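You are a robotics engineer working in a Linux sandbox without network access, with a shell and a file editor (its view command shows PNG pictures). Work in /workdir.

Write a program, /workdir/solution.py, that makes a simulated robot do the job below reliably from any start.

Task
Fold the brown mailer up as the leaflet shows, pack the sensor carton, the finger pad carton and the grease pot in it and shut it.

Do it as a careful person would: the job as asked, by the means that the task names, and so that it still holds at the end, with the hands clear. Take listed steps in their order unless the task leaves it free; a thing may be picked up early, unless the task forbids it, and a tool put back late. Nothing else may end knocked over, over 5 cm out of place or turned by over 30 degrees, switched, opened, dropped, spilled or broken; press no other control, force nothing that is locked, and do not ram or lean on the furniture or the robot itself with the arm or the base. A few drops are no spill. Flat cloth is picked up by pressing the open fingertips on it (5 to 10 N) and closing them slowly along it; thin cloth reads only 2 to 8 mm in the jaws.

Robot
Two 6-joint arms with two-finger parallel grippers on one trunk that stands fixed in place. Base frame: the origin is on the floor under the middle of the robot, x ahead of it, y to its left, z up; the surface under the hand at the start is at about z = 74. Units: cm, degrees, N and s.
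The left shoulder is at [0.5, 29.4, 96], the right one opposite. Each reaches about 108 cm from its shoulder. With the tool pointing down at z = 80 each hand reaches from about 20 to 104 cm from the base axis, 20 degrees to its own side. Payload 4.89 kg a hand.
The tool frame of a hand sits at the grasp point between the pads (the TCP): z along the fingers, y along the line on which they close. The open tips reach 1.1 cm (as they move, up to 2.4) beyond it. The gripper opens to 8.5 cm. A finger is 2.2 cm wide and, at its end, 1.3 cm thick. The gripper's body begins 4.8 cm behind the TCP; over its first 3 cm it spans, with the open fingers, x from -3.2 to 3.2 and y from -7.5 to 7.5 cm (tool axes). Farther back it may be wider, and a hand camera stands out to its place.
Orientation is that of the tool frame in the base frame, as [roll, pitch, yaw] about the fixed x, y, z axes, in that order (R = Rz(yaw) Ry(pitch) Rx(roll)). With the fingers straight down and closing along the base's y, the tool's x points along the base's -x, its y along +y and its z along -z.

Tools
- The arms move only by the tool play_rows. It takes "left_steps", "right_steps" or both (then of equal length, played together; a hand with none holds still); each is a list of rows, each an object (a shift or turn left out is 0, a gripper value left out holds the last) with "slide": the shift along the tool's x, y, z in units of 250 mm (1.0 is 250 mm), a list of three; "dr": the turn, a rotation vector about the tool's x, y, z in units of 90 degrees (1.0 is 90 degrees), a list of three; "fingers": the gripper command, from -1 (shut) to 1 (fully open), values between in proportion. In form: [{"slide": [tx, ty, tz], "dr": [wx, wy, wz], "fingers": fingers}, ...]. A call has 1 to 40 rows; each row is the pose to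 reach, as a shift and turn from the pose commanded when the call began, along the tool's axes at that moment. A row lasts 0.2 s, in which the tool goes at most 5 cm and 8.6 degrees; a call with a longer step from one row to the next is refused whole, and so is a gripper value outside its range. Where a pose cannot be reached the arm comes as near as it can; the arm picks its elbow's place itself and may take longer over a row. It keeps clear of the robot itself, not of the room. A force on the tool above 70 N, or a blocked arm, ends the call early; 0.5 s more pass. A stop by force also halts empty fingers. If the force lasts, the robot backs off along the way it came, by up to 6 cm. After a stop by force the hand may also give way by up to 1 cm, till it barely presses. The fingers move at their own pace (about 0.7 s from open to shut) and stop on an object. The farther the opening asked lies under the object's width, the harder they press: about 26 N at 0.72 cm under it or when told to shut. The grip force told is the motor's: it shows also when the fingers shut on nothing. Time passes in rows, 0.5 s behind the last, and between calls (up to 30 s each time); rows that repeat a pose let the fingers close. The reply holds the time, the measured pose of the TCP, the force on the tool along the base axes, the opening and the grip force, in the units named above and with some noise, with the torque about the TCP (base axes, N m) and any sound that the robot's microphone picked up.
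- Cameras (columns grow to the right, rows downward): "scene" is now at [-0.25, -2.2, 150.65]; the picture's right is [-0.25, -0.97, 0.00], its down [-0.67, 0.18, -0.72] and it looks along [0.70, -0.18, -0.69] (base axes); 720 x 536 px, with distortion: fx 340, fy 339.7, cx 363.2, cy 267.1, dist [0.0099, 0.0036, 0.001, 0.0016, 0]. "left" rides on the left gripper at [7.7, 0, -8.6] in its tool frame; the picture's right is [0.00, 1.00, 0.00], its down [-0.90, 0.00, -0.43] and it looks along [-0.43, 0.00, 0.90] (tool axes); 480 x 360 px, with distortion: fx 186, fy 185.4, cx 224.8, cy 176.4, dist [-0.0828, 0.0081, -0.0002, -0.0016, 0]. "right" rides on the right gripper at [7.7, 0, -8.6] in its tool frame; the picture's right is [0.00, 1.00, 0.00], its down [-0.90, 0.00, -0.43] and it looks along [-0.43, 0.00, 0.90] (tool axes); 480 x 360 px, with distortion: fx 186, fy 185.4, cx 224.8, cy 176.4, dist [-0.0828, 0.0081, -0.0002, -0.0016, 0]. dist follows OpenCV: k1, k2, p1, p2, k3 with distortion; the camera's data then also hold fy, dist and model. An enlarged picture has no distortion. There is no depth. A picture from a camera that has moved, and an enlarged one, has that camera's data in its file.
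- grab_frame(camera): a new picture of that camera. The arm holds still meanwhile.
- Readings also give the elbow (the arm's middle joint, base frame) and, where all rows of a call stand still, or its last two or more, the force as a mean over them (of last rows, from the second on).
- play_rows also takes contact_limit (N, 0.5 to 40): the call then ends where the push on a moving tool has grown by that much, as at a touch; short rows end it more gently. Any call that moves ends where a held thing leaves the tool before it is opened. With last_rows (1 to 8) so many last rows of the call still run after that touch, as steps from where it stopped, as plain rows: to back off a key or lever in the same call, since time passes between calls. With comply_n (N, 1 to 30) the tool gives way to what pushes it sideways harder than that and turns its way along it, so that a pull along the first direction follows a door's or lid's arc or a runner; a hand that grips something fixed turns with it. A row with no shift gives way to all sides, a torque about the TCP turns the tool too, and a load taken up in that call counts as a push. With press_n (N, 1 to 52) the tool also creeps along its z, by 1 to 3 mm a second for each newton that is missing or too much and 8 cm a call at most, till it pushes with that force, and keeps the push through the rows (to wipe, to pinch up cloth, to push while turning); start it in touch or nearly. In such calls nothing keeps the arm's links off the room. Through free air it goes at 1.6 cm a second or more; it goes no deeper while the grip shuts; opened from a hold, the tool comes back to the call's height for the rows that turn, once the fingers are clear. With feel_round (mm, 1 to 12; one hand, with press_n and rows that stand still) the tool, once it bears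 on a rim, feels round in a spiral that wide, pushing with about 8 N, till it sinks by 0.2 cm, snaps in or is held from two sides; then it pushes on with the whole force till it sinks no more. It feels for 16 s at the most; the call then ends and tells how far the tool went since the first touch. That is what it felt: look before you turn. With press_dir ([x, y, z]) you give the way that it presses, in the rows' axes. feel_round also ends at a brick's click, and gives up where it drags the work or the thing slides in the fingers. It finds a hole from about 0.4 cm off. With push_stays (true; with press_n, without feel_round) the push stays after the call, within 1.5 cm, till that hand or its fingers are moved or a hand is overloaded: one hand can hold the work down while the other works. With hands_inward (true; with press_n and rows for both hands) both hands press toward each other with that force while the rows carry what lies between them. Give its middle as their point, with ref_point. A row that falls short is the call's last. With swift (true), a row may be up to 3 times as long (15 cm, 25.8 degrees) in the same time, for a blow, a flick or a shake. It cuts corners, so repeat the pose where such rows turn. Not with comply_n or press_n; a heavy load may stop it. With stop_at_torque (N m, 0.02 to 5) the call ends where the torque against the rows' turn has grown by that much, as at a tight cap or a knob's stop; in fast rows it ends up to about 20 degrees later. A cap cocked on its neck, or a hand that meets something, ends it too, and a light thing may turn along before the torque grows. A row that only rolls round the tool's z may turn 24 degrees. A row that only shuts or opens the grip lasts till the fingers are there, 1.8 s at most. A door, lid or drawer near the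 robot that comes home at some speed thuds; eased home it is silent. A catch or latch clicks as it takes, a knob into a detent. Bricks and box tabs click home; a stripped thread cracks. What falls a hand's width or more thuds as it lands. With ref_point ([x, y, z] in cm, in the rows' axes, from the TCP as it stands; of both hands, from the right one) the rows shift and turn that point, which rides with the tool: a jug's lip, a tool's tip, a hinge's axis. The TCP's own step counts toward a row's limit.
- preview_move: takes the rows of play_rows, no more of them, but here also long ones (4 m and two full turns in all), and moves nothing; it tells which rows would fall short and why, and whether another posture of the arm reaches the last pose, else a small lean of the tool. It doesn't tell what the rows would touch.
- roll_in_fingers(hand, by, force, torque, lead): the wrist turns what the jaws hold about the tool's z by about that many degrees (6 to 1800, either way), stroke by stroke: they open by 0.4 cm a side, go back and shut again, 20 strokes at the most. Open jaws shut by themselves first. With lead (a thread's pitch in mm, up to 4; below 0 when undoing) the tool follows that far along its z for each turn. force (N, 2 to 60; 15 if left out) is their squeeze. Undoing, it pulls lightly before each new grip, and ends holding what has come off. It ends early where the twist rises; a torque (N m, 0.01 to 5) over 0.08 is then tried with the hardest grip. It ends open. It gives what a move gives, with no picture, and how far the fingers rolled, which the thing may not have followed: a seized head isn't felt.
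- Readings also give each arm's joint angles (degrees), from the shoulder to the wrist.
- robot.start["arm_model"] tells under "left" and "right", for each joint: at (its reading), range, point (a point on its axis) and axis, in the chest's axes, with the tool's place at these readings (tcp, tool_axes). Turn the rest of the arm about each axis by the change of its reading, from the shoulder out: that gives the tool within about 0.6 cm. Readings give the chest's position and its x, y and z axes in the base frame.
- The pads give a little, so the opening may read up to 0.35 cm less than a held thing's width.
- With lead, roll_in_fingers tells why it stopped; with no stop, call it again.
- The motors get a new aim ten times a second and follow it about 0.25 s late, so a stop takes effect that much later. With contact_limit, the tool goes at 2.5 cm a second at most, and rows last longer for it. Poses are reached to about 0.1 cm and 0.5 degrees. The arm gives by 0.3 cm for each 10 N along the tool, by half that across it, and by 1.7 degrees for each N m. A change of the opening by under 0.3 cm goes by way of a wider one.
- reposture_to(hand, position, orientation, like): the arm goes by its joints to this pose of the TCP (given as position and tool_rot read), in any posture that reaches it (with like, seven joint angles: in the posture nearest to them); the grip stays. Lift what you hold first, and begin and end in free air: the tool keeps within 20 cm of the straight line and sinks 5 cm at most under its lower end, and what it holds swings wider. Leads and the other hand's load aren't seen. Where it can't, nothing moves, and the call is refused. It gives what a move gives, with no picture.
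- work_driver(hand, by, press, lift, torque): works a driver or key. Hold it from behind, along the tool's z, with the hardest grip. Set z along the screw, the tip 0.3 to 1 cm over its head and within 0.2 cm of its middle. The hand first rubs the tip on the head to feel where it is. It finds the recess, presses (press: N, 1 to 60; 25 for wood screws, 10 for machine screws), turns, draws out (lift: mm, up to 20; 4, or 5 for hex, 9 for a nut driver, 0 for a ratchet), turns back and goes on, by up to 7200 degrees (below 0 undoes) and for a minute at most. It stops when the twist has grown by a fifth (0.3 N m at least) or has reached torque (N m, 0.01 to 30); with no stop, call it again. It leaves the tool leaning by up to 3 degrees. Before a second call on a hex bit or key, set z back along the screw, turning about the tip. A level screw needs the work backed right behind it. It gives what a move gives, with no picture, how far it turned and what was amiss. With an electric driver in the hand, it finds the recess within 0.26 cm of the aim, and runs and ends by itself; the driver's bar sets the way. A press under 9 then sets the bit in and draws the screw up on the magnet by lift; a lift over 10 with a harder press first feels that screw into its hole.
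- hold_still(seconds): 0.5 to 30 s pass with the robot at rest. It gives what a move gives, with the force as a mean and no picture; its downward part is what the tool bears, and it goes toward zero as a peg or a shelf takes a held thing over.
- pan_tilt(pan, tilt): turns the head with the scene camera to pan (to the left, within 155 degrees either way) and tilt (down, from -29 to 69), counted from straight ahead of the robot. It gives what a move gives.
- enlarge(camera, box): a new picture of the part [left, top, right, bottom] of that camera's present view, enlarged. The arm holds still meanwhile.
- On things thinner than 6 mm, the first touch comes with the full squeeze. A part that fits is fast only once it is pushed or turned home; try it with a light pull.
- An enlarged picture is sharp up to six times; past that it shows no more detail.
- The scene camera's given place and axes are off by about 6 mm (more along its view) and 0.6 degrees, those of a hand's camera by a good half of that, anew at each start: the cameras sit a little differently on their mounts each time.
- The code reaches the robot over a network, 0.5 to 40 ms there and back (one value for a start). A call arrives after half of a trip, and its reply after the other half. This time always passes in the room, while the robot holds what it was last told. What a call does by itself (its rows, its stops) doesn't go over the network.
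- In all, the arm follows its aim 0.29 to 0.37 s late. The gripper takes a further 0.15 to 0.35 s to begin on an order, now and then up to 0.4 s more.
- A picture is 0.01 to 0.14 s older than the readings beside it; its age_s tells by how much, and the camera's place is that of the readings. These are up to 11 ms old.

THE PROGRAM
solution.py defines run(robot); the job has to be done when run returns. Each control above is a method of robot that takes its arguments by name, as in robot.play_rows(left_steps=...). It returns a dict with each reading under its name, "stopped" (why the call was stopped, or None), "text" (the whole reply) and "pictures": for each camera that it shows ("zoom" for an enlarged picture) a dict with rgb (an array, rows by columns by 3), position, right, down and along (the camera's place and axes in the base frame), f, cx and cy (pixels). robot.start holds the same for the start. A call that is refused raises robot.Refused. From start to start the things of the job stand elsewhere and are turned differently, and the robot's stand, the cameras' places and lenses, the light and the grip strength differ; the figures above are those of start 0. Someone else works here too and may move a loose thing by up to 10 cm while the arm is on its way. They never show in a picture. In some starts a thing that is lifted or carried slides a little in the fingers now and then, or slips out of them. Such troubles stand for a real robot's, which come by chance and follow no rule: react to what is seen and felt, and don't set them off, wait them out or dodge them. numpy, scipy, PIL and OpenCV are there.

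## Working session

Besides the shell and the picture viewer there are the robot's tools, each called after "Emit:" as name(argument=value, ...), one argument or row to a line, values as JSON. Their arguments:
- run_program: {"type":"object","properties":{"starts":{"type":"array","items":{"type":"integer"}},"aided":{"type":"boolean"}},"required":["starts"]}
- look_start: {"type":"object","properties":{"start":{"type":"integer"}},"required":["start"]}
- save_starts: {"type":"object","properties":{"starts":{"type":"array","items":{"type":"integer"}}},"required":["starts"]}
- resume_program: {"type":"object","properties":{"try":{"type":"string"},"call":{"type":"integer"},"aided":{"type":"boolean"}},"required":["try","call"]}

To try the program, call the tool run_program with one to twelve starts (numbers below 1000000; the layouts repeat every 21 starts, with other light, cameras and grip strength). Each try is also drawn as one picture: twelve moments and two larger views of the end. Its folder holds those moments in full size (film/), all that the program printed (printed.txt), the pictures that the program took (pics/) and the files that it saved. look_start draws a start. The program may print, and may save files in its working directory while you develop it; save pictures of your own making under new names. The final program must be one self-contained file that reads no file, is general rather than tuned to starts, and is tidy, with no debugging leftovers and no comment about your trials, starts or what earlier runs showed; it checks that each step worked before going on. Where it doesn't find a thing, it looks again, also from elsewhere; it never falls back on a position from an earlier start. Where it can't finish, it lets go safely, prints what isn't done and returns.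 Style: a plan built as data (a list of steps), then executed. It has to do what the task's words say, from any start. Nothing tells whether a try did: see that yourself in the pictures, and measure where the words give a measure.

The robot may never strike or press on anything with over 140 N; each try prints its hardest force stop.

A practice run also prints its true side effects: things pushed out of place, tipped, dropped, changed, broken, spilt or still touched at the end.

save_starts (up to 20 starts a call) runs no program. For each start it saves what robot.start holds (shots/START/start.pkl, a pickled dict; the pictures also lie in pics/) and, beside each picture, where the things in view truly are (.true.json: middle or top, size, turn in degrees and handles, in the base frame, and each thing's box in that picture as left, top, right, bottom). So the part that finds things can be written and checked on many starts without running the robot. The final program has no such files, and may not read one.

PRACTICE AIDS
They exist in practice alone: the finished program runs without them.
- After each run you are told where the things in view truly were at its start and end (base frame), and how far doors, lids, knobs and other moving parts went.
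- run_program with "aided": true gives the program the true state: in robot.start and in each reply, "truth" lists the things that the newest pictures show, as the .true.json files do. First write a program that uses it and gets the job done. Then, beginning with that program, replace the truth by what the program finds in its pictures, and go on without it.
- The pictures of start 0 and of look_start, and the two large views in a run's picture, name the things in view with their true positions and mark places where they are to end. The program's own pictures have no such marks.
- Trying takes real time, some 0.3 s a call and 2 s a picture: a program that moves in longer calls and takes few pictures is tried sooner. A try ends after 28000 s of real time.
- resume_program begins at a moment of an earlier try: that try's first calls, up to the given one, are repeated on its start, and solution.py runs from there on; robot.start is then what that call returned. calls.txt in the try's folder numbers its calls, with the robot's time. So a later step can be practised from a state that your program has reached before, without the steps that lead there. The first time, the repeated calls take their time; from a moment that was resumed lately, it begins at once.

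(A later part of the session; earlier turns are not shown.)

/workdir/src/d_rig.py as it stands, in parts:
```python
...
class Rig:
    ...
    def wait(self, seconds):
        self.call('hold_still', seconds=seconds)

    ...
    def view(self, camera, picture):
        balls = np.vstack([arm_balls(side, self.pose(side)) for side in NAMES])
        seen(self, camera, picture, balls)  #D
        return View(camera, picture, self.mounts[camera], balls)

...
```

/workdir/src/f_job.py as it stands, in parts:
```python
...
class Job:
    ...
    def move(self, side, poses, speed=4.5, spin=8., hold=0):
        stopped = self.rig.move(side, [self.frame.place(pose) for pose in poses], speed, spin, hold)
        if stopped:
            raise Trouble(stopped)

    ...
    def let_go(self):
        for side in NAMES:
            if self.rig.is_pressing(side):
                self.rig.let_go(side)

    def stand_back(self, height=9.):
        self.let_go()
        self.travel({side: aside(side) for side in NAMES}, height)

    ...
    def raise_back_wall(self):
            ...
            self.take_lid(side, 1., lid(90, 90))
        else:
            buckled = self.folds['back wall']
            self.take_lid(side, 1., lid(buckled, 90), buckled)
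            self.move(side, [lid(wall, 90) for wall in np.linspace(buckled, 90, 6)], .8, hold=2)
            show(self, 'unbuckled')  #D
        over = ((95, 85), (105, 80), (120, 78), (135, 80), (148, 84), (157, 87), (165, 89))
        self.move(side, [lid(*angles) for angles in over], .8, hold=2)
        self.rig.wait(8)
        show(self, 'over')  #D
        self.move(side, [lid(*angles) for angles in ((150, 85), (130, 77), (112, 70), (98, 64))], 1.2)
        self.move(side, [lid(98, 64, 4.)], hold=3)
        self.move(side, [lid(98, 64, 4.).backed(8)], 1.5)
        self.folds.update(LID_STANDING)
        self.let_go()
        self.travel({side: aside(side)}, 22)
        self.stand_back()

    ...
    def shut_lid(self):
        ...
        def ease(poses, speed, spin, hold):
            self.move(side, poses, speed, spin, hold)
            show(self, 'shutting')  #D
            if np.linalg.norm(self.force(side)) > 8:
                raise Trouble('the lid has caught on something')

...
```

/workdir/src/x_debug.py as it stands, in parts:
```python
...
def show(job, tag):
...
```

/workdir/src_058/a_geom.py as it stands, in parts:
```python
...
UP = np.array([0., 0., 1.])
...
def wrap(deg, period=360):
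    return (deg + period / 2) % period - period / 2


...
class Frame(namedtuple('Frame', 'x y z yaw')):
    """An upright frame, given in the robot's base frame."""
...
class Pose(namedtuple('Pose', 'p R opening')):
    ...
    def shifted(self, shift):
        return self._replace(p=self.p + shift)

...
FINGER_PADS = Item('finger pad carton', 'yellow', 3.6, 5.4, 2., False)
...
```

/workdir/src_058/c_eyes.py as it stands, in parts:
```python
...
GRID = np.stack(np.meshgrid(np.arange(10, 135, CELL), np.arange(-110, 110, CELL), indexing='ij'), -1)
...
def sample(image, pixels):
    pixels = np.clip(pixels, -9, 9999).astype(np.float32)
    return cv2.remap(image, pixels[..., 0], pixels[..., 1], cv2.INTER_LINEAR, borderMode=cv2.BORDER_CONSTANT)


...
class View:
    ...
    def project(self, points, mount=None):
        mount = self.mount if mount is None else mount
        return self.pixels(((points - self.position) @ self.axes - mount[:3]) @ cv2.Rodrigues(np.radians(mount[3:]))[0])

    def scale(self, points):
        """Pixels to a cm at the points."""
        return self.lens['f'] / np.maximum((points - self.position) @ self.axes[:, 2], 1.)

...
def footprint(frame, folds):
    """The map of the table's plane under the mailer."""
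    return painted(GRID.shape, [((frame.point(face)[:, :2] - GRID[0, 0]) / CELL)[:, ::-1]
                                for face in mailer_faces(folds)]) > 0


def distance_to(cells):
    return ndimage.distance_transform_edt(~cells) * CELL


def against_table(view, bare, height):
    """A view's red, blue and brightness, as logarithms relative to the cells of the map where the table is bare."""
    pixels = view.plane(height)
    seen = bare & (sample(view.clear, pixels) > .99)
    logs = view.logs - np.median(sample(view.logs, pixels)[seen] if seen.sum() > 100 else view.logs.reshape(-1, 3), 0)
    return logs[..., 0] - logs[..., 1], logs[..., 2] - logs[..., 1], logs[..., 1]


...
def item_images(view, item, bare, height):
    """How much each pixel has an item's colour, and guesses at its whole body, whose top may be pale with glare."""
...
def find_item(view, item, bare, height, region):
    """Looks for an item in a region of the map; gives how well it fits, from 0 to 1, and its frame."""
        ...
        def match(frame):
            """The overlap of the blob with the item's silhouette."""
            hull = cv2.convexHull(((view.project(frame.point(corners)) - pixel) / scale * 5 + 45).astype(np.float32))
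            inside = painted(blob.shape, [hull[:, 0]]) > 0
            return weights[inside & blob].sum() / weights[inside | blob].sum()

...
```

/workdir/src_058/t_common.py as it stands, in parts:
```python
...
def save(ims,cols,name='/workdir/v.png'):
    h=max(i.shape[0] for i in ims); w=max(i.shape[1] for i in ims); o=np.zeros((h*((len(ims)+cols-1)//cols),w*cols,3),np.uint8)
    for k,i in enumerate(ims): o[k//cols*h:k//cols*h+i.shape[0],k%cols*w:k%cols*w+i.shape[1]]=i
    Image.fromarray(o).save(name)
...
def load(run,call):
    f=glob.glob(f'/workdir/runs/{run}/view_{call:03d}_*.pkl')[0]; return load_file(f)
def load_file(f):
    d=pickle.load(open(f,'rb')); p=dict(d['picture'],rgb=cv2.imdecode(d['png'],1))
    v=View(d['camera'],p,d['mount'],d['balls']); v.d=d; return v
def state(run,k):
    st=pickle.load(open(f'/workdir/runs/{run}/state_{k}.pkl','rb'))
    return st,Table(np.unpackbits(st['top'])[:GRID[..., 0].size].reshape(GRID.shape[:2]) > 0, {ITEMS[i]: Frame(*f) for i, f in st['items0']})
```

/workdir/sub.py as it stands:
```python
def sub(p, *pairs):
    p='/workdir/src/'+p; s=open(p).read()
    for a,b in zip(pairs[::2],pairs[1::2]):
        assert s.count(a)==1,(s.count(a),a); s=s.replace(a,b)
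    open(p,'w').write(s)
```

```bash
cd /workdir && for r in runs/05[89]_* runs/060_*; do echo -n "${r#runs/} "; awk '/^== 18/{p=1} /^== 19/{p=0} p' $r/log.txt | grep -E 'shutting|found' | tail -4 | sed -E 's/^#[0-9]+ [0-9]+s //; s/shutting//; s/found [0-9.]+//' | tr '\n' '|' | cut -c1-150; echo; done; grep -n "def behind_lid" -A12 src/b_poses.py; grep -n "def pushing" -A12 src/*.py | head -30
```

```text
058_start260  L=75| L=81 TF=96| L=86 TF=93|  lF[0 -0 -0] e[-0.27 0.28 0.1]|

058_start261  L=78| L=86 TF=93| L=91 TF=89|  lF[-0 1 0] e[-0.27 0.14 0.1]|

058_start262  L=76| L=83 TF=94| L=88 TF=91|  rF[-0 -0 -0] lF[-1 -0 0] e[-0.26 0.03 -0.2]|

058_start263  L=80| L=87 TF=92| lF[-0 -0 4] L=91 TF=88|  rF[0 -0 0] lF[-1 -0 -1] e[-0.03 0.10 -0.0]|

058_start264  L=79| L=86 TF=93| L=91 TF=88|  rF[0 0 2] e[-0.31 0.14 0.3]|

058_start265  LLW=89 L=78| L=85 TF=94| L=89 TF=90|  rF[1 -1 0] lF[-0 1 -1] e[-0.03 0.30 -0.3]|

058_start266  L=80| L=85 TF=93| lF[0 -1 1] L=91 TF=89|  rF[0 -0 0] e[-0.10 0.12 0.0]|

058_start267  L=80| rF[-0 -1 1] L=86 TF=93| L=91 TF=89|  lF[-0 -0 -1] e[0.03 0.04 -0.0]|

058_start268  L=80| rF[-1 0 1] L=85 TF=93| L=90 TF=89|  lF[-0 -0 -0] e[-0.22 0.25 -0.0]|

058_start269  L=80| lF[1 0 2] L=86 TF=93| lF[-0 -1 0] L=91 TF=89|  rF[-1 -0 0] e[-0.14 0.19 0.1]|

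058_start270  L=78| L=86 TF=93| L=91 TF=89|  lF[0 -1 -1] e[-0.14 -0.00 -0.0]|

058_start271  L=78| lF[-1 -1 20] L=85 TF=94| L=89 TF=90|  lF[0 0 -1] RLW=89 e[-0.18 0.29 0.1]|

059_start272 
059_start273  L=78| L=84 TF=94| L=89 TF=90|  rF[-1 0 -1] lF[0 -1 -1] e[-0.25 0.20 -0.1]|

059_start274  L=78| L=86 TF=93| L=90 TF=90|  lF[-0 0 0] e[-0.29 0.12 -0.4]|

059_start275  L=78| L=85 TF=93| L=90 TF=89|  rF[0 -1 -1] e[-0.11 0.23 0.1]|

059_start276  L=78| lF[-1 -1 21] L=84 TF=94| L=89 TF=90|  lF[-1 1 0] e[-0.24 0.12 0.4]|

059_start277  L=79| L=86 TF=93| L=91 TF=89|  lF[-0 -0 1] e[-0.31 0.26 0.0]|

059_start278  L=79| L=85 TF=93| L=90 TF=89|  rF[-1 -1 -0] lF[0 0 0] e[0.01 -0.01 -0.1]|

059_start279  L=78| L=85 TF=93| rF[-1 -0 1] L=90 TF=90|  lF[-0 0 0] e[-0.48 0.09 -0.3]|

059_start280  L=78| L=85 TF=93| L=90 TF=89|  lF[-0 -0 -1] e[-0.05 0.13 -0.3]|

059_start284  L=79| L=85 TF=93| L=90 TF=90|  rF[-0 -0 0] lF[-2 -1 -1] e[0.01 0.20 0.3]|

059_start287  L=79| L=85 TF=93| L=90 TF=89|  rF[1 -0 0] e[-0.03 0.25 0.2]|

059_start291  lF[-1 -2 22] L=80| L=86 TF=93| L=90 TF=90|  lF[0 -0 1] e[-0.12 0.30 -0.5]|

060_start292  L=79| L=85 TF=93| L=90 TF=89|  lF[-0 -1 1] e[-0.19 0.18 0.1]|

060_start293  L=80| L=87 TF=92| rF[1 -1 4] L=91 TF=88|  rF[0 -1 -0] lF[-0 0 -1] e[-0.18 -0.03 -0.4]|

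060_start294  L=79| L=85 TF=93| L=90 TF=89|  lF[-0 0 -1] e[-0.14 0.04 0.0]|

060_start295  L=79| L=85 TF=93| L=90 TF=90|  lF[-1 0 0] e[0.02 0.24 0.2]|

060_start296  L=78| lF[0 1 1] L=85 TF=93| L=90 TF=89|  rF[-0 -0 1] e[-0.06 0.17 0.1]|

060_start297  L=78| L=84 TF=94| L=89 TF=90|  lF[0 -0 1] e[-0.31 0.01 -0.2]|

060_start298  L=77| L=83 TF=94| L=87 TF=91|  lF[-0 1 -0] e[-0.05 0.17 0.1]|

060_start299  L=79| rF[-1 -1 1] L=86 TF=93| L=91 TF=89|  lF[0 -0 -0] e[-0.26 0.25 0.1]|

060_start300  L=78| L=85 TF=94| L=90 TF=89|  lF[1 -0 0] e[-0.25 0.03 -0.1]|

060_start301  L=80| L=86 TF=93| L=91 TF=89|  lF[0 0 0] e[-0.05 0.10 0.1]|

060_start305  L=79| L=85 TF=93| lF[-0 0 0] L=91 TF=89|  rF[0 0 -0] e[-0.04 0.19 0.4]|

060_start308  L=79| L=86 TF=93| lF[1 -2 1] L=91 TF=89|  rF[0 0 0] e[0.03 0.18 -0.1]|

117:def behind_lid(side, lid, down, lean, opening):
118-    """Open fingers, the far one with its end on the outside of the lid, some way down from the tuck flap."""
119-    point = (ridge(side, BACK_WALL_AT_REST, lid) - down * spoke((0, 1), max(lid, 90 + lean))
120-             + CARD / 2 * spoke((0, 1), lid - 90))
121-    return tip_at(point - spoke((0, 1), lean) * opening / 2, attitude([side, 0], lean, FRONT), opening)
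122-
123-
124-def across_corner(side, lid, tuck, down_lid, down_tuck):
125-    """One finger's end on the outside of the lid and the other's on the outside of the tuck flap."""
126-    corner = ridge(side, BACK_WALL_AT_REST, lid)
127-    far = corner - down_lid * spoke((0, 1), lid) + CARD / 2 * spoke((0, 1), lid - 90)
128-    near = corner + down_tuck * spoke((0, 1), lid + tuck) + CARD / 2 * spoke((0, 1), lid + tuck - 90)
129-    R = attitude([side, 0], heading((far - near)[1:]), FRONT)
src/b_poses.py:12:def pushing(point, normal, R):
src/b_poses.py-13-    """Closed fingers that touch the plane through a point from the side of its normal."""
src/b_poses.py-14-    slant, half = (unit(normal) @ R)[:2], np.array([1.1, 1.3])
src/b_poses.py-15-    corner = -half * np.clip(slant * 4, -1, 1)
src/b_poses.py-16-    return tip_at(point + unit(normal) * (half @ abs(slant) + corner @ slant), R, 0., corner)
src/b_poses.py-17-
src/b_poses.py-18-
src/b_poses.py-19-def standing(u, v, R):
src/b_poses.py-20-    """Closed fingers with their lowest corner on the card."""
src/b_poses.py-21-    return tip_at([u, v, CARD + 1.1 * abs(R[2, 0]) + 1.3 * abs(R[2, 1])], R)
src/b_poses.py-22-
src/b_poses.py-23-
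src/b_poses.py-24-def aside(side):
```

```bash
cd /workdir && cat src/t_common.py; sed -n '/^def find_item/,$p' src/c_eyes.py; grep -n "def item_faces" -A22 src/*.py | head -60; ls runs/060_start299 | grep -E 'view_3[2-5]'
```

```text
import pickle,glob,json,os,sys,time
from PIL import Image
def truth(s):
    T={}
    for f in glob.glob(f'/workdir/shots/{s}/pics/*.true.json'):
        for t in json.load(open(f))['things']: T[t['name']]=t
    return T
def read_pose(r,s):
    n=NAMES[s]; return Pose(np.array(r[n+'_position']),Rotation.from_euler('xyz',r[n+'_tool_rot'],degrees=True).as_matrix(),r[n+'_opening'])
def start_views(s):
    r=pickle.load(open(f'/workdir/shots/{s}/start.pkl','rb'))
    balls=np.vstack([arm_balls(k,read_pose(r,k)) for k in NAMES])
    return [View(c,r['pictures'][c],np.zeros(6),balls) for c in ('scene','left','right')]
STARTS=sorted(map(int,os.listdir('/workdir/shots')))
def save(ims,cols,name='/workdir/v.png'):
    h=max(i.shape[0] for i in ims); w=max(i.shape[1] for i in ims); o=np.zeros((h*((len(ims)+cols-1)//cols),w*cols,3),np.uint8)
    for k,i in enumerate(ims): o[k//cols*h:k//cols*h+i.shape[0],k%cols*w:k%cols*w+i.shape[1]]=i
    Image.fromarray(o).save(name)
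def overlay(v,faces,col=(0,255,0),im=None):
    if im is None: im=(v.lens['rgb']*(.6+.4*v.clear[...,None])).astype(np.uint8)
    i,n=v.silhouette(faces)
    for p in v.project(np.vstack(faces)[i]): cv2.circle(im,tuple(np.round(p).astype(int).tolist()),1,col,-1)
    return im
def load(run,call):
    f=glob.glob(f'/workdir/runs/{run}/view_{call:03d}_*.pkl')[0]; return load_file(f)
def load_file(f):
    d=pickle.load(open(f,'rb')); p=dict(d['picture'],rgb=cv2.imdecode(d['png'],1))
    v=View(d['camera'],p,d['mount'],d['balls']); v.d=d; return v
def state(run,k):
    st=pickle.load(open(f'/workdir/runs/{run}/state_{k}.pkl','rb'))
    return st,Table(np.unpackbits(st['top'])[:GRID[..., 0].size].reshape(GRID.shape[:2]) > 0, {ITEMS[i]: Frame(*f) for i, f in st['items0']})
def find_item(view, item, bare, height, region):
    """Looks for an item in a region of the map; gives how well it fits, from 0 to 1, and its frame."""
    colour, bodies = item_images(view, item, bare, height)
    blobs = cv2.GaussianBlur(sample(colour, view.plane(height + item.height / 2)), (0, 0), 1.8 / CELL)
    peaks = (blobs == ndimage.maximum_filter(blobs, 9)) & (blobs > .04) & region
    faces, found = item.faces(), (0., None)
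    corners = np.array([face[0] for face in faces[1:]])
    corners = np.vstack([corners, corners + UP * item.height])
    steps = np.arange(-9, 9.1, .2)

    def model(values):
        return [Frame(*values[:2], height, values[2]).point(face) for face in faces], {}

    for (x, y), body in itertools.product(GRID[peaks][np.argsort(-blobs[peaks])[:6]], bodies):
        centre = np.array([x, y, height + item.height / 2])
        pixel, scale = view.project(centre), view.scale(centre)
        window = pixel + np.stack(np.meshgrid(steps, steps), -1) * scale
        shows, clear, tinted = (sample(image, window) > .5 for image in (body, view.clear, colour))
        shows = ndimage.binary_closing(shows, np.ones((4, 4))) & (ndimage.distance_transform_edt(~tinted) < 17)
        labels = ndimage.label(shows)[0]
        blob = np.isin(labels, labels[30:61, 30:61][tinted[30:61, 30:61]]) & (labels > 0)
        weights = np.where(clear, 1., .3) * np.where(tinted, 1.5, np.where(blob, .6, 1.))

        def match(frame):
            """The overlap of the blob with the item's silhouette."""
            hull = cv2.convexHull(((view.project(frame.point(corners)) - pixel) / scale * 5 + 45).astype(np.float32))
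            inside = painted(blob.shape, [hull[:, 0]]) > 0
            return weights[inside & blob].sum() / weights[inside | blob].sum()

        best = Frame(x, y, height, 0.)
        for step in (1.2, .6, .3):
            trials = itertools.product((-step, 0, step), (-step, 0, step), range(0, 1 if item.round else 180, 15))
            best = max((Frame(best.x + dx, best.y + dy, height, yaw) for dx, dy, yaw in trials), key=match)
        values, _ = fit_outline([view], [body], model, [best.x, best.y, best.yaw], [1, 1, 15], (.6, .4, .3))
        refined = Frame(*values[:2], height, values[2])
        best = refined if match(refined) > match(best) - .05 else best
        found = max(found, (match(best), best), key=lambda each: each[0])
    return found

view_327_left.pkl
view_329_right.pkl
view_337_left.pkl
view_339_right.pkl
view_347_left.pkl
view_349_right.pkl
view_357_left.pkl
```

```bash
cd /workdir && sed -n '/^def item_images/,/^def find_item/p' src/c_eyes.py; grep -n "^Item\|^SENSOR\|^FINGER_PADS\|^POT\|^class Item" -A3 src/a_geom.py | head -40; cat > src/t38.py <<'EOF'
run='060_start299'; st,table=state(run,14); ims=[]
for c in (327,337,347,357):
    v=load(run,c); F=Frame(*v.d['frame'])
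    bare = table.bare & (table.room > 2) & (distance_to(footprint(F, v.d['folds'])) > 2)
    colour,bodies=item_images(v,FINGER_PADS,bare,74.)
    ims+=[v.lens['rgb'],(np.dstack([colour,bodies[0],bodies[-1]]).clip(0,1)*255).astype(np.uint8)]
save([cv2.resize(i,(400,300)) for i in ims],4)
EOF
./ot t38.py
```

```text
def item_images(view, item, bare, height):
    """How much each pixel has an item's colour, and guesses at its whole body, whose top may be pale with glare."""
    red, blue, light = against_table(view, bare, height)
    bright = np.clip(light / .2 - .6, 0, 1)
    strength = {'red': red - .05 + np.minimum(blue + .08, 0), 'blue': (blue - red) * .9,
                'yellow': (-blue - 1.7 * abs(red)) * (1.6 + 2.6 * bright)}[item.colour]
    colour = np.clip(strength / .25 - .3, 0, 1) * view.clear
    pale = bright * np.clip(1.7 - (red - blue) / .06, 0, 1) * view.clear
    bodies = [colour if item.round else np.minimum(colour + pale, 1)]
    if item.colour == 'yellow':
        beige = np.clip((red - blue) / .05 - .9, 0, 1) * np.clip((-blue - 1.4 * abs(red)) / .02, 0, 1) * view.clear
        bodies.append(np.minimum(bodies[0] + beige, 1))
    return colour, [np.maximum(body, ndimage.binary_fill_holes(body > .5)) for body in bodies]


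def find_item(view, item, bare, height, region):
179:class Item(namedtuple('Item', 'name colour width length height round')):
180-    """A thing to pack; its frame lies under its middle, with the first axis across its width."""
181-
182-    def faces(self):
--
193:SENSOR = Item('sensor carton', 'blue', 4., 6., 2.2, False)
194:FINGER_PADS = Item('finger pad carton', 'yellow', 3.6, 5.4, 2., False)
195:POT = Item('grease pot', 'red', 4., 4., 2.4, True)
196-ITEMS = (SENSOR, FINGER_PADS, POT)
197-
198-
```

View /workdir/v.png

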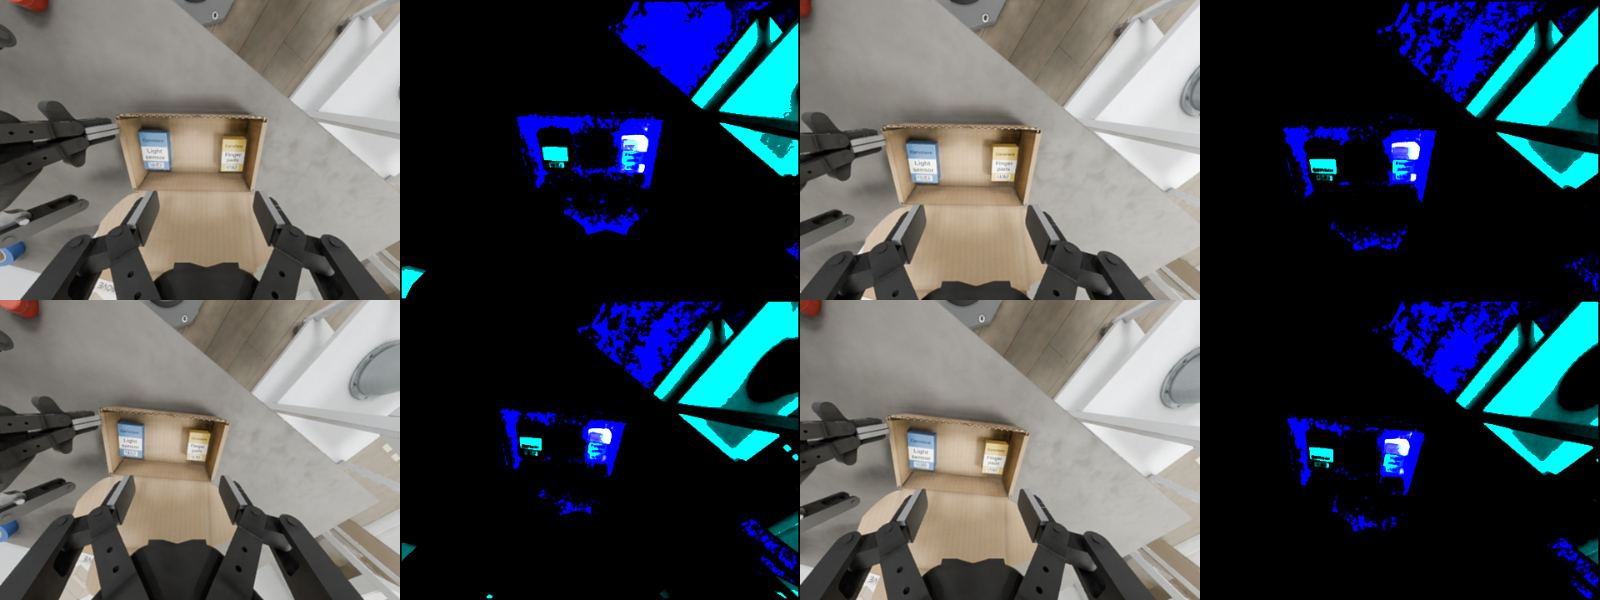

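```bash
cd /workdir && python3 - <<'EOF'
import re,glob
n=0;bad=[]
for f in sorted(glob.glob('runs/05[3-9]_*/log.txt')+glob.glob('runs/06*/log.txt')):
    step=0
    for l in open(f):
        if l.startswith('=='): step=int(l.split()[1])
        m=re.match(r'#(\d+) sight (\w) (\w+) ([\d.]+) .*e\[(\S+) (\S+) (\S+)\]',l)
        if m and m[3]!='scene' and '056' not in f:
            n+=1; e=(float(m[5])**2+float(m[6])**2)**.5
            if (e>.9 or abs(float(m[7]))>8 or float(m[4])<.68) and e<5.5: bad.append((f.split('/')[1],step,m[1],m[2],m[4],round(e,1),m[7]))
print(n,len(bad))
for b in bad: print(*b,end=' | ')
EOF
sed -n '/^def against_table/,/^def item_images/p' src/c_eyes.py; grep -l "find_item" src/t*.py
```

```text
1752 32
053_start181 14 323 f 0.64 0.2 0 | 054_start214 2 51 f 0.96 1.1 -0 | 055_start223 14 294 f 0.65 0.1 1 | 055_start225 2 64 f 0.95 0.9 0 | 055_start225 2 72 f 0.98 0.9 0 | 055_start228 15 353 g 0.66 1.5 0 | 055_start228 15 363 g 0.82 1.0 0 | 055_start228 15 381 g 0.82 1.0 0 | 055_start228 15 432 g 0.86 0.9 0 | 055_start228 15 444 g 0.83 1.0 0 | 055_start228 15 450 g 0.82 1.0 0 | 055_start228 15 474 g 0.84 0.9 0 | 057_start256 2 39 f 0.96 1.0 1 | 057_start256 2 47 f 0.96 0.9 0 | 058_start261 14 298 f 0.67 0.2 0 | 058_start263 14 328 f 0.66 0.2 0 | 058_start263 16 347 f 0.66 0.3 1 | 058_start263 16 367 f 0.64 0.2 0 | 058_start267 2 60 f 0.93 1.0 0 | 058_start270 13 298 s 0.67 0.0 0 | 059_start273 14 325 f 0.64 0.4 -2 | 059_start277 2 40 f 0.91 0.9 0 | 060_start299 2 47 f 0.67 0.1 -1 | 060_start299 2 55 f 0.60 0.2 -0 | 060_start299 14 303 f 0.57 0.5 0 | 060_start299 14 327 f 0.67 0.2 -1 | 060_start299 14 337 f 0.53 3.1 -90 | 060_start299 14 347 f 0.62 2.9 -89 | 060_start299 14 357 f 0.55 0.4 10 | 060_start299 16 418 f 0.52 3.0 -86 | 060_start299 16 428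 f 0.53 2.2 -44 | 060_start308 14 274 f 0.53 0.1 -1 | def against_table(view, bare, height):
    """A view's red, blue and brightness, as logarithms relative to the cells of the map where the table is bare."""
    pixels = view.plane(height)
    seen = bare & (sample(view.clear, pixels) > .99)
    logs = view.logs - np.median(sample(view.logs, pixels)[seen] if seen.sum() > 100 else view.logs.reshape(-1, 3), 0)
    return logs[..., 0] - logs[..., 1], logs[..., 2] - logs[..., 1], logs[..., 1]


def card_map(view, bare, frame):
    """The map of where a view shows card in front of the bare table (1), the table itself (-1), or neither (0)."""
    red, blue, _ = against_table(view, bare & ~footprint(frame, {}), frame.z)
    return sample(np.clip((red - blue) / .03 - 2.3, -1, 1) * view.clear, view.plane(frame.z)) * bare


def card_cover(view, card, frame, folds):
    """The area of such a map that lies behind the mailer; it is greatest for the right angles."""
    silhouette = painted(view.tone.shape, [view.project(frame.point(face)) for face in mailer_faces(folds)])
    return (sample(silhouette, view.plane(frame.z)) * card).sum() * CELL ** 2


def near_sides(votes, frame):
    """The map of what lies behind those two edges of the table that face the robot."""
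    steps = np.arange(-75, 75.)
    square, best = np.stack(np.meshgrid(steps, steps, [0], indexing='ij'), -1)[:, :, 0], (-np.inf, None)
    for yaw in heading(frame) - np.arange(0, 90, 1.):
        corner = frame._replace(yaw=yaw)
        sums = np.pad(on_grid(votes, corner.point(square)).cumsum(0).cumsum(1), ((1, 0), (1, 0)))
        far, left = 90, 90
        for _ in range(2):
            inner = sums[far, left] - sums[:75, [left]] - sums[far, :75] + sums[:75, :75]
            near, right = np.unravel_index(inner.argmax(), inner.shape)
            outer = sums[76:, 76:] - sums[near, 76:] - sums[76:, [right]] + sums[near, right]
            far, left = np.add(np.unravel_index(outer.argmax(), outer.shape), 76)
        if outer.max() > best[0]:
            best = (outer.max(), Frame(*corner.point([near - 75.5, right - 75.5, 0]), yaw))
    return (((GRID - best[1][:2]) @ best[1].axes[:2, :2]) > 0).all(2)


def map_table(views, frame):
    """Maps the free part of the table top, the place of the flat blank included."""
    beside = distance_to(footprint(frame, {}))
    votes = 0
    for view in views:
        pixels = view.plane(frame.z)
        red, blue, light = (sample(image, pixels) for image in against_table(view, abs(beside - 4) < 2, frame.z))
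        seen = sample(view.clear, pixels) > .99
        plain = ((abs(cv2.GaussianBlur(red - blue, (0, 0), 1.)) < .09) & (light > -.55) & (light < .25)
                 & (ndimage.gaussian_gradient_magnitude(light, 1.) < .03))
        labels = ndimage.label(ndimage.binary_opening(plain & seen, np.ones((4, 4))) | (beside < 3))[0]
        joined = (labels == labels[beside == 0].max()) & (plain | (beside < 2))
        votes = votes + np.where(ndimage.binary_dilation(joined, iterations=2), 1., np.where(plain, -.4, -1.)) * seen
    top = ((votes > 0) | (beside < 2)) & near_sides(np.clip(votes, -1, 1), frame)
    labels = ndimage.label(ndimage.binary_closing(top, np.ones((3, 3))))[0]
    return labels == labels[beside == 0].max()


def item_images(view, item, bare, height):
src/t13.py
src/t17.py
src/t18.py
src/t2.py
src/t6.py
```

```bash
cd /workdir && cat > src/t38.py <<'EOF'
cases=[('060_start299',14,337),('060_start299',14,303),('060_start308',14,274),('058_start263',14,328),('059_start273',14,325),('060_start299',16,418)]
ims=[]
for run,k,c in cases:
    st,table=state(run,k); v=load(run,c); F=Frame(*v.d['frame']); t=v.d['truth']['finger pad carton']
    bare = table.bare & (table.room > 2) & (distance_to(footprint(F, v.d['folds'])) > 2)
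    red,blue,light=against_table(v,bare,74.)
    c0=np.array(t['centre']); px=v.project(c0); sc=v.scale(c0); steps=np.arange(-6,6,.06)
    w=px+np.stack(np.meshgrid(steps,steps),-1)*sc
    g=lambda im,a,b: np.dstack([(np.clip((sample(im,w)-a)/(b-a),0,1)*255).astype(np.uint8)]*3)
    colour,bodies=item_images(v,FINGER_PADS,bare,74.)
    ims+=[np.dstack([sample(v.lens['rgb'][...,i].astype(np.float32),w) for i in range(3)]).astype(np.uint8),g(red,-.05,.3),g(-blue,-.05,.6),g(light,-.6,.6),g(-blue-1.4*red,-.1,.1),g(bodies[0],0,1),g(bodies[1],0,1)]
save(ims,7)
EOF
./ot t38.py
```

```text
(no output)
```

View /workdir/v.png

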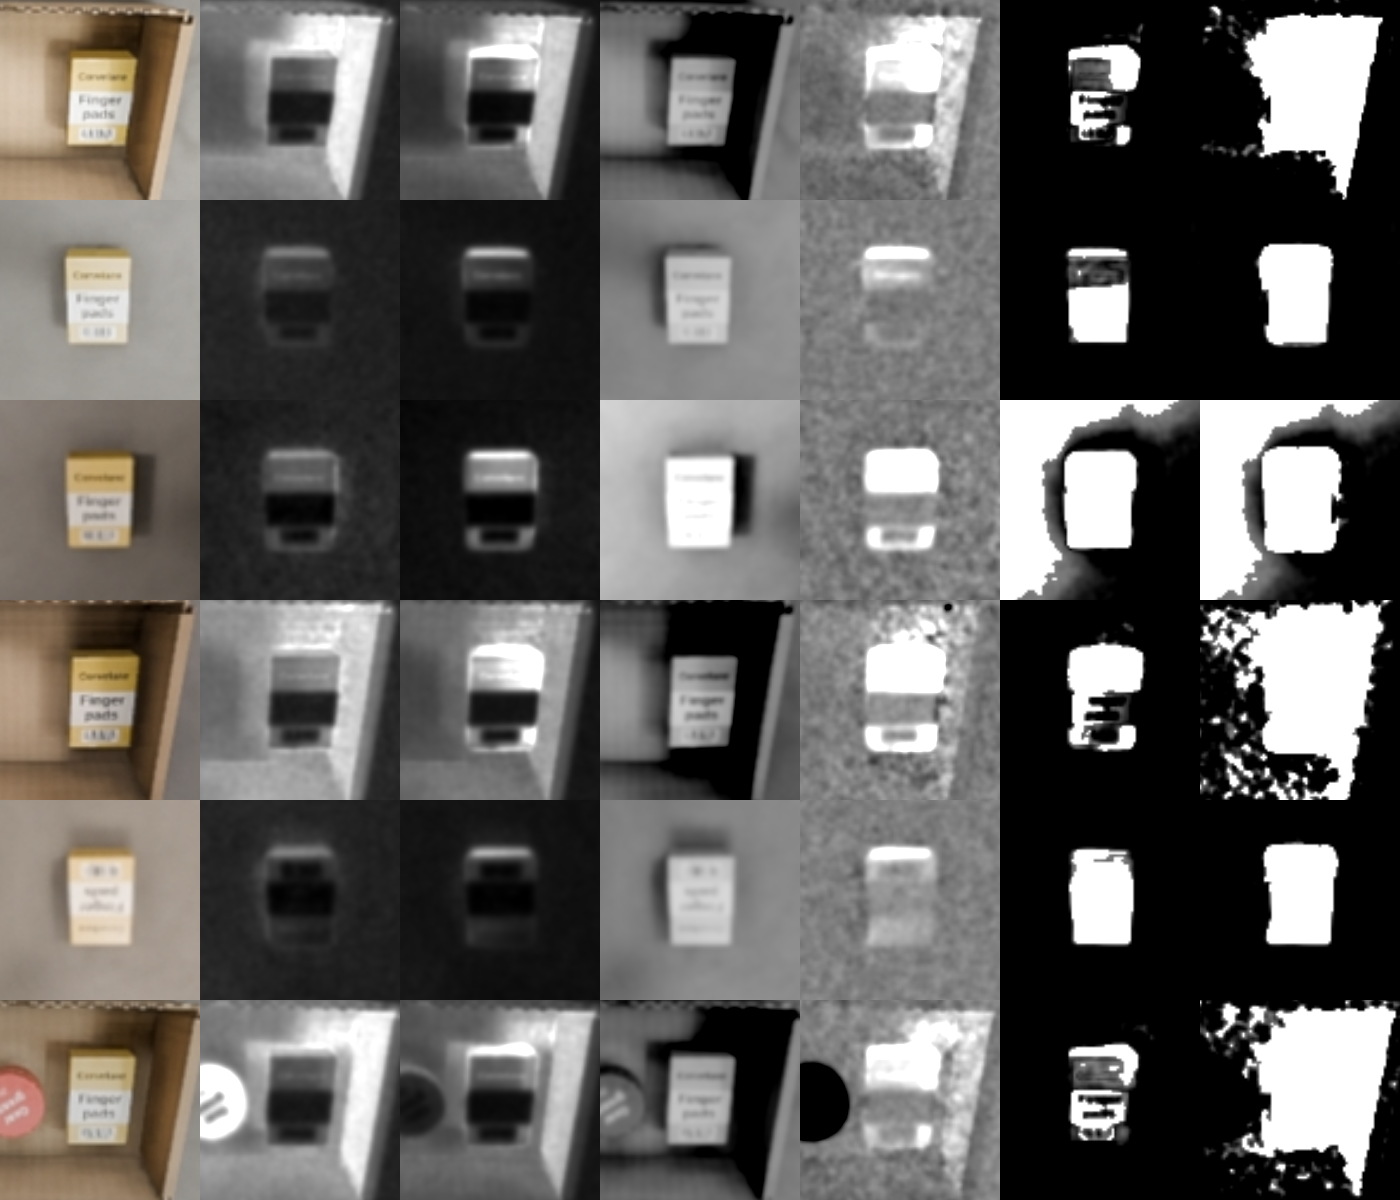

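```bash
cd /workdir && cat ot; nproc; cat > src/t39.py <<'EOF'
import re
cases=[]
for f in sorted(glob.glob('/workdir/runs/05[5789]_*/log.txt')+glob.glob('/workdir/runs/060*/log.txt')):
    step=0
    for l in open(f):
        if l.startswith('=='): step=int(l.split()[1])
        m=re.match(r'#(\d+) sight f (\w+) ([\d.]+) .*e\[(\S+) (\S+) (\S+)\]',l)
        if m and m[2]!='scene' and step>0 and math.hypot(float(m[4]),float(m[5]))<5.5: cases.append((f.split('/')[-2],step,int(m[1]),float(m[3])))
cases=[c for i,c in enumerate(cases) if c[3]<.85 or i%5==0]
part=int(sys.argv[1]); out=[]
for run,k,c,old in cases[part::2]:
    st,table=state(run,k); v=load(run,c); F=Frame(*v.d['frame']); t=v.d['truth']['finger pad carton']
    bare = table.bare & (table.room > 2) & (distance_to(footprint(F, v.d['folds'])) > 2)
    region=(np.linalg.norm(GRID - t['centre'][:2], axis=2) < 12) & (table.inside > -3)
    fit,fr=find_item(v,FINGER_PADS,bare,74.,region)
    out.append((run,c,old,fit,math.dist(fr[:2],t['centre'][:2]),abs(wrap(fr.yaw-t['yaw'],180))))
pickle.dump(out,open(f'/tmp/f_{sys.argv[2]}_{part}.pkl','wb'))
EOF
cat > /tmp/cmp.py <<'EOF'
import pickle,sys,numpy as np
L=lambda n:{(r[0],r[1]):r[3:] for p in (0,1) for r in pickle.load(open(f'/tmp/f_{n}_{p}.pkl','rb'))}
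A,B=L(sys.argv[1]),L(sys.argv[2])
for n,X in ((1,A),(2,B)):
    v=np.array(list(X.values())); print(len(v),'fit mean %.3f <.68: %d  err mean %.3f >.6: %d yaw>4: %d'%(v[:,0].mean(),(v[:,0]<.68).sum(),v[:,1].mean(),(v[:,1]>.6).sum(),(v[:,2]>4).sum()))
for k in A:
    if abs(A[k][1]-B[k][1])>.25 or abs(A[k][2]-B[k][2])>3 or B[k][0]<.68: print(k,np.round(A[k],2),np.round(B[k],2))
EOF
time (./ot t39.py 0 old & ./ot t39.py 1 old; wait)
python3 - <<'EOF'
from sub import sub
sub('c_eyes.py',
"""        bodies.append(np.minimum(bodies[0] + beige, 1))
""",
"""        lit = np.clip(light / .1 + 1, 0, 1) * np.maximum(beige, np.clip(1.7 - (red - blue) / .06, 0, 1) * (light > .06))
        bodies += [np.minimum(bodies[0] + more, 1) for more in (beige, lit)]
""",
"ndimage.distance_transform_edt(~tinted) < 17)", "ndimage.distance_transform_edt(~tinted) < 17)")
EOF
time (./ot t39.py 0 new & ./ot t39.py 1 new; wait); python3 /tmp/cmp.py old new
```

```text
#!/bin/bash
mkdir -p /tmp/fake; cd /tmp/fake; f=$1; shift; cat /workdir/src/[a-f]_*.py /workdir/src/t_common.py /workdir/src/$f > t_$$.py; python3 t_$$.py "$@"; rm t_$$.py
2
141 fit mean 0.854 <.68: 17  err mean 0.309 >.6: 7 yaw>4: 6
141 fit mean 0.897 <.68: 7  err mean 0.221 >.6: 2 yaw>4: 2
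('058_start261', 298) [0.67 0.19 0.08] [0.67 0.19 0.08]
('060_start299', 303) [0.57 0.47 0.17] [0.57 0.47 0.17]
('060_start299', 347) [ 0.62  2.91 89.09] [0.82 0.32 4.58]
('060_start299', 368) [0.84 0.36 6.28] [0.91 0.31 0.65]
('060_start299', 428) [ 0.53  2.21 44.25] [0.85 0.28 0.72]
('060_start308', 274) [0.53 0.11 0.81] [0.53 0.11 0.81]
('055_start223', 294) [0.65 0.08 1.35] [0.65 0.08 1.35]
('058_start261', 61) [0.68 0.19 0.88] [0.68 0.19 0.88]
('059_start273', 325) [0.64 0.37 1.54] [0.64 0.37 1.54]
('060_start297', 329) [0.86 0.12 0.2 ] [0.87 0.15 4.59]
('060_start299', 55) [0.6  0.16 0.12] [0.6  0.16 0.12]
('060_start299', 337) [ 0.53  3.09 89.61] [0.92 0.18 0.16]
('060_start299', 357) [0.55 0.4  9.74] [0.87 0.27 1.27]
('060_start299', 418) [ 0.52  3.   86.  ] [0.79 0.31 0.37]
real	0m31.149s
user	0m59.265s
sys	0m1.265s

real	0m35.416s
user	1m6.695s
sys	0m1.108s
```

```bash
cd /workdir && python3 - <<'EOF'
from sub import sub
sub('c_eyes.py',
"""        lit = np.clip(light / .1 + 1, 0, 1) * np.maximum(beige, np.clip(1.7 - (red - blue) / .06, 0, 1) * (light > .06))
""","""        lit = np.clip(light / .1 + 1, 0, 1) * np.maximum(beige, grey * (light > .06))
""",
"""    pale = bright * np.clip(1.7 - (red - blue) / .06, 0, 1) * view.clear
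    bodies = [colour if item.round else np.minimum(colour + pale, 1)]
""","""    grey = np.clip(1.7 - (red - blue) / .06, 0, 1) * view.clear
    bodies = [colour if item.round else np.minimum(colour + bright * grey, 1)]
""")
EOF
(./ot t39.py 0 new & ./ot t39.py 1 new; wait); sed -i 's/distance_transform_edt(~tinted) < 17/distance_transform_edt(~tinted) < 25/' src/c_eyes.py;  (./ot t39.py 0 n2 & ./ot t39.py 1 n2; wait); python3 /tmp/cmp.py new n2; sed -i 's/distance_transform_edt(~tinted) < 25/distance_transform_edt(~tinted) < 17/' src/c_eyes.py; cat src/t2.py src/t17.py | cut -c1-200
```

```text
141 fit mean 0.897 <.68: 7  err mean 0.221 >.6: 2 yaw>4: 2
141 fit mean 0.916 <.68: 1  err mean 0.224 >.6: 2 yaw>4: 2
('060_start308', 274) [0.53 0.11 0.81] [0.36 0.11 0.81]
ims=[]
for s in STARTS[:24]:
    V=start_views(s); T=truth(s); m=T['brown mailer']; F=Frame(*m['centre'][:2],74.,m['yaw'])
    top=map_table(V,F); bare=top&~footprint(F,{})
    v=V[0]; im=sample(v.lens['rgb'],v.plane(74.)).copy(); im[top&~ndimage.binary_erosion(top)]=(255,0,0)
    y0=190 if F.y>20 else 60; ims.append(im[::-1,y0:y0+240][:,::-1])
    out=f'{s:2d}'; t0=time.time()
    for it in ITEMS:
        out+=' |'+it.name[0]
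        for v in V:
            q,G=find_item(v,it,bare,74.,distance_to(top)<6); t=T.get(it.name)
            if not G: out+=' -'; continue
            d=math.hypot(G.x-t['centre'][0],G.y-t['centre'][1]) if t else -1
            out+=f" {q*100:.0f}"+(("" if it.round else f"/{wrap(G.yaw-t['yaw'],180):.0f}") if d<3 else 'X')
    print(out)
print(time.time()-t0); save(ims,8)
import collections
part=int(sys.argv[1]); res=collections.defaultdict(list)
for run in (sorted(glob.glob('/workdir/runs/046*'))+sorted(glob.glob('/workdir/runs/044*')))[part::2]:
    r=run.split('/')[-1]; st,tb=state(r,1); last=None
    for f in sorted(glob.glob(run+'/view_*.pkl')):
        d=pickle.load(open(f,'rb')); t=d['truth'].get('finger pad carton')
        if not t or not d['frame']: continue
        pos=np.array(d['picture']['position']); c=np.array(t['centre'])
        sc=d['camera']=='scene'
        if sc and not d['step'].startswith(('find','bring')) or not sc and (np.linalg.norm(pos-c)>32 or not any(w in d['step'] for w in ('finger','bring','slide','packed'))): continue
        if last is not None and np.linalg.norm(pos-last)<2 and not sc: continue
        last=pos
        v=load_file(f); F=Frame(*d['frame']); bare = tb.bare & (tb.room > 2) & (distance_to(footprint(F, d['folds'])) > 2)
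        if sample(v.clear,v.project(np.array([[c+(a,b,0) for a in (-3,3) for b in (-3,3)]]))).min()<.5: continue
        near=np.linalg.norm(GRID-c[:2],axis=2)
        fit,fr=find_item(v,FINGER_PADS,bare,74.,near<12); other=find_item(v,FINGER_PADS,bare,74.,(near>8)&(tb.inside>-3))[0]
        res['scene' if sc else 'in' if math.dist(c[:2],F[:2])<8 else 'hand'].append((fit,math.dist(c[:2],fr[:2]) if fr else 9,abs(wrap(fr.yaw-t['yaw'],180)) if fr else 9,other))
pickle.dump(dict(res),open(f'/tmp/res{part}.pkl','wb'))
```

```bash
cd /workdir && cat > src/t40.py <<'EOF'
part=int(sys.argv[1]); out=[]
for run in (sorted(glob.glob('/workdir/runs/060*'))+sorted(glob.glob('/workdir/runs/059*'))+sorted(glob.glob('/workdir/runs/058*')))[part::2]:
    r=run.split('/')[-1]; st,tb=state(r,1); fs=sorted(glob.glob(run+'/view_*.pkl'))
    for f in fs[:9]+fs[-26:-16:2]:
        d=pickle.load(open(f,'rb')); t=d['truth'].get('finger pad carton')
        if not t: continue
        v=load_file(f); F=Frame(*(d['frame'] or st['frame'])); bare = tb.bare & (tb.room > 2) & (distance_to(footprint(F, d['folds'])) > 2)
        near=np.linalg.norm(GRID-t['centre'][:2],axis=2)
        out.append((r,f[-14:],find_item(v,FINGER_PADS,bare,74.,(near>7)&(tb.inside>-4))[0]))
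pickle.dump(out,open(f'/tmp/o_{sys.argv[2]}_{part}.pkl','wb'))
EOF
cp src/c_eyes.py /tmp/c_new.py; cp src_058/c_eyes.py src/c_eyes.py; (./ot t40.py 0 old & ./ot t40.py 1 old; wait); cp /tmp/c_new.py src/c_eyes.py
python3 - <<'EOF'
from sub import sub
sub('c_eyes.py',
"for (x, y), body in itertools.product(GRID[peaks][np.argsort(-blobs[peaks])[:6]], bodies):",
"for (x, y), (body, spread) in itertools.product(GRID[peaks][np.argsort(-blobs[peaks])[:6]], zip(bodies, SPREADS)):",
"distance_transform_edt(~tinted) < 17)","distance_transform_edt(~tinted) < spread)")
EOF
sed -n 1,16p src/c_eyes.py; sed -i '0,/^CELL/s//SPREADS = (17, 25, 17)\nCELL/' src/c_eyes.py; grep -n SPREADS src/c_eyes.py
(./ot t40.py 0 n3 & ./ot t40.py 1 n3; wait); (./ot t39.py 0 n3 & ./ot t39.py 1 n3; wait);  python3 /tmp/cmp.py new n3; python3 - <<'EOF'
import pickle,numpy as np
for n in ('old','n3'):
    o=[r for p in (0,1) for r in pickle.load(open(f'/tmp/o_{n}_{p}.pkl','rb'))]; print(n,len(o),[(r[0][4:],r[1],round(r[2],2)) for r in sorted(o,key=lambda r:-r[2])[:7]])
EOF
```

```text
# ------------------------------------------------------------------------------------------------------------ seeing

CELL = .5
GRID = np.stack(np.meshgrid(np.arange(10, 135, CELL), np.arange(-110, 110, CELL), indexing='ij'), -1)


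def on_grid(values, points):
    """Reads a map of the table's plane at points."""
    index = (np.asarray(points)[..., :2] - GRID[0, 0]) / CELL
    return ndimage.map_coordinates(values, np.moveaxis(index, -1, 0), order=1, mode='nearest')


def sample(image, pixels):
    pixels = np.clip(pixels, -9, 9999).astype(np.float32)
    return cv2.remap(image, pixels[..., 0], pixels[..., 1], cv2.INTER_LINEAR, borderMode=cv2.BORDER_CONSTANT)
4:SPREADS = (17, 25, 17)
298:    for (x, y), (body, spread) in itertools.product(GRID[peaks][np.argsort(-blobs[peaks])[:6]], zip(bodies, SPREADS)):
141 fit mean 0.897 <.68: 7  err mean 0.221 >.6: 2 yaw>4: 2
141 fit mean 0.915 <.68: 1  err mean 0.221 >.6: 2 yaw>4: 2
('060_start308', 274) [0.53 0.11 0.81] [0.53 0.11 0.81]
old 504 [('start284', '_366_right.pkl', np.float64(0.78)), ('start274', '_008_right.pkl', np.float64(0.69)), ('start298', '_352_right.pkl', np.float64(0.61)), ('start305', 'w_008_left.pkl', np.float64(0.61)), ('start263', 'w_008_left.pkl', np.float64(0.59)), ('start263', 'w_341_left.pkl', np.float64(0.53)), ('start298', '_348_right.pkl', np.float64(0.53))]
n3 504 [('start284', '_366_right.pkl', np.float64(0.77)), ('start274', '_008_right.pkl', np.float64(0.7)), ('start298', '_352_right.pkl', np.float64(0.65)), ('start305', 'w_008_left.pkl', np.float64(0.61)), ('start263', 'w_341_left.pkl', np.float64(0.6)), ('start263', 'w_008_left.pkl', np.float64(0.59)), ('start269', 'w_313_left.pkl', np.float64(0.57))]
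```

```bash
cd /workdir && python3 - <<'EOF'
from sub import sub
sub('c_eyes.py',
"SPREADS = (17, 25, 17)\n","",
'''    """How much each pixel has an item's colour, and guesses at its whole body, whose top may be pale with glare."""
''','''    """How much each pixel has an item's colour, and guesses at its whole body, whose top may be pale with glare.

    With each guess comes how far from the coloured pixels it can be trusted.
    """
''',
"""    bodies = [colour if item.round else np.minimum(colour + bright * grey, 1)]
""","""    plain = colour if item.round else colour + bright * grey
    guesses = [(plain, 3.4)]
""",
"""        bodies += [np.minimum(bodies[0] + more, 1) for more in (beige, lit)]
    return colour, [np.maximum(body, ndimage.binary_fill_holes(body > .5)) for body in bodies]
""","""        guesses += [(plain + beige, 5.), (plain + lit, 3.4)]
    return colour, [(np.clip(body, ndimage.binary_fill_holes(body > .5), 1), spread) for body, spread in guesses]
""",
"zip(bodies, SPREADS)):","guesses):",
"colour, bodies = item_images","colour, guesses = item_images",
"distance_transform_edt(~tinted) < spread)","distance_transform_edt(~tinted) < 5 * spread)")
sub('f_job.py',
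"""        self.rig.wait(8)
        self.rig.let_go(side)
        self.stand_back(12)
""","""        self.rig.move(side, [self.rig.aims[side].shifted(-UP)], .1, contact_limit=3.)
        show(self, 'shutting home')  #D
        self.rig.wait(8)
        self.rig.let_go(side)
        self.stand_back(12)
""")
EOF
(./ot t39.py 0 n4 & ./ot t39.py 1 n4; wait);  python3 /tmp/cmp.py n3 n4; awk 'length>120 && !/#D$/ {print FILENAME": "FNR": "length}' src/[a-g]_*.py; ./build beside; cp -r src src_060
```

```text
141 fit mean 0.915 <.68: 1  err mean 0.221 >.6: 2 yaw>4: 2
141 fit mean 0.915 <.68: 1  err mean 0.221 >.6: 2 yaw>4: 2
('060_start308', 274) [0.53 0.11 0.81] [0.53 0.11 0.81]
2191 lines
```

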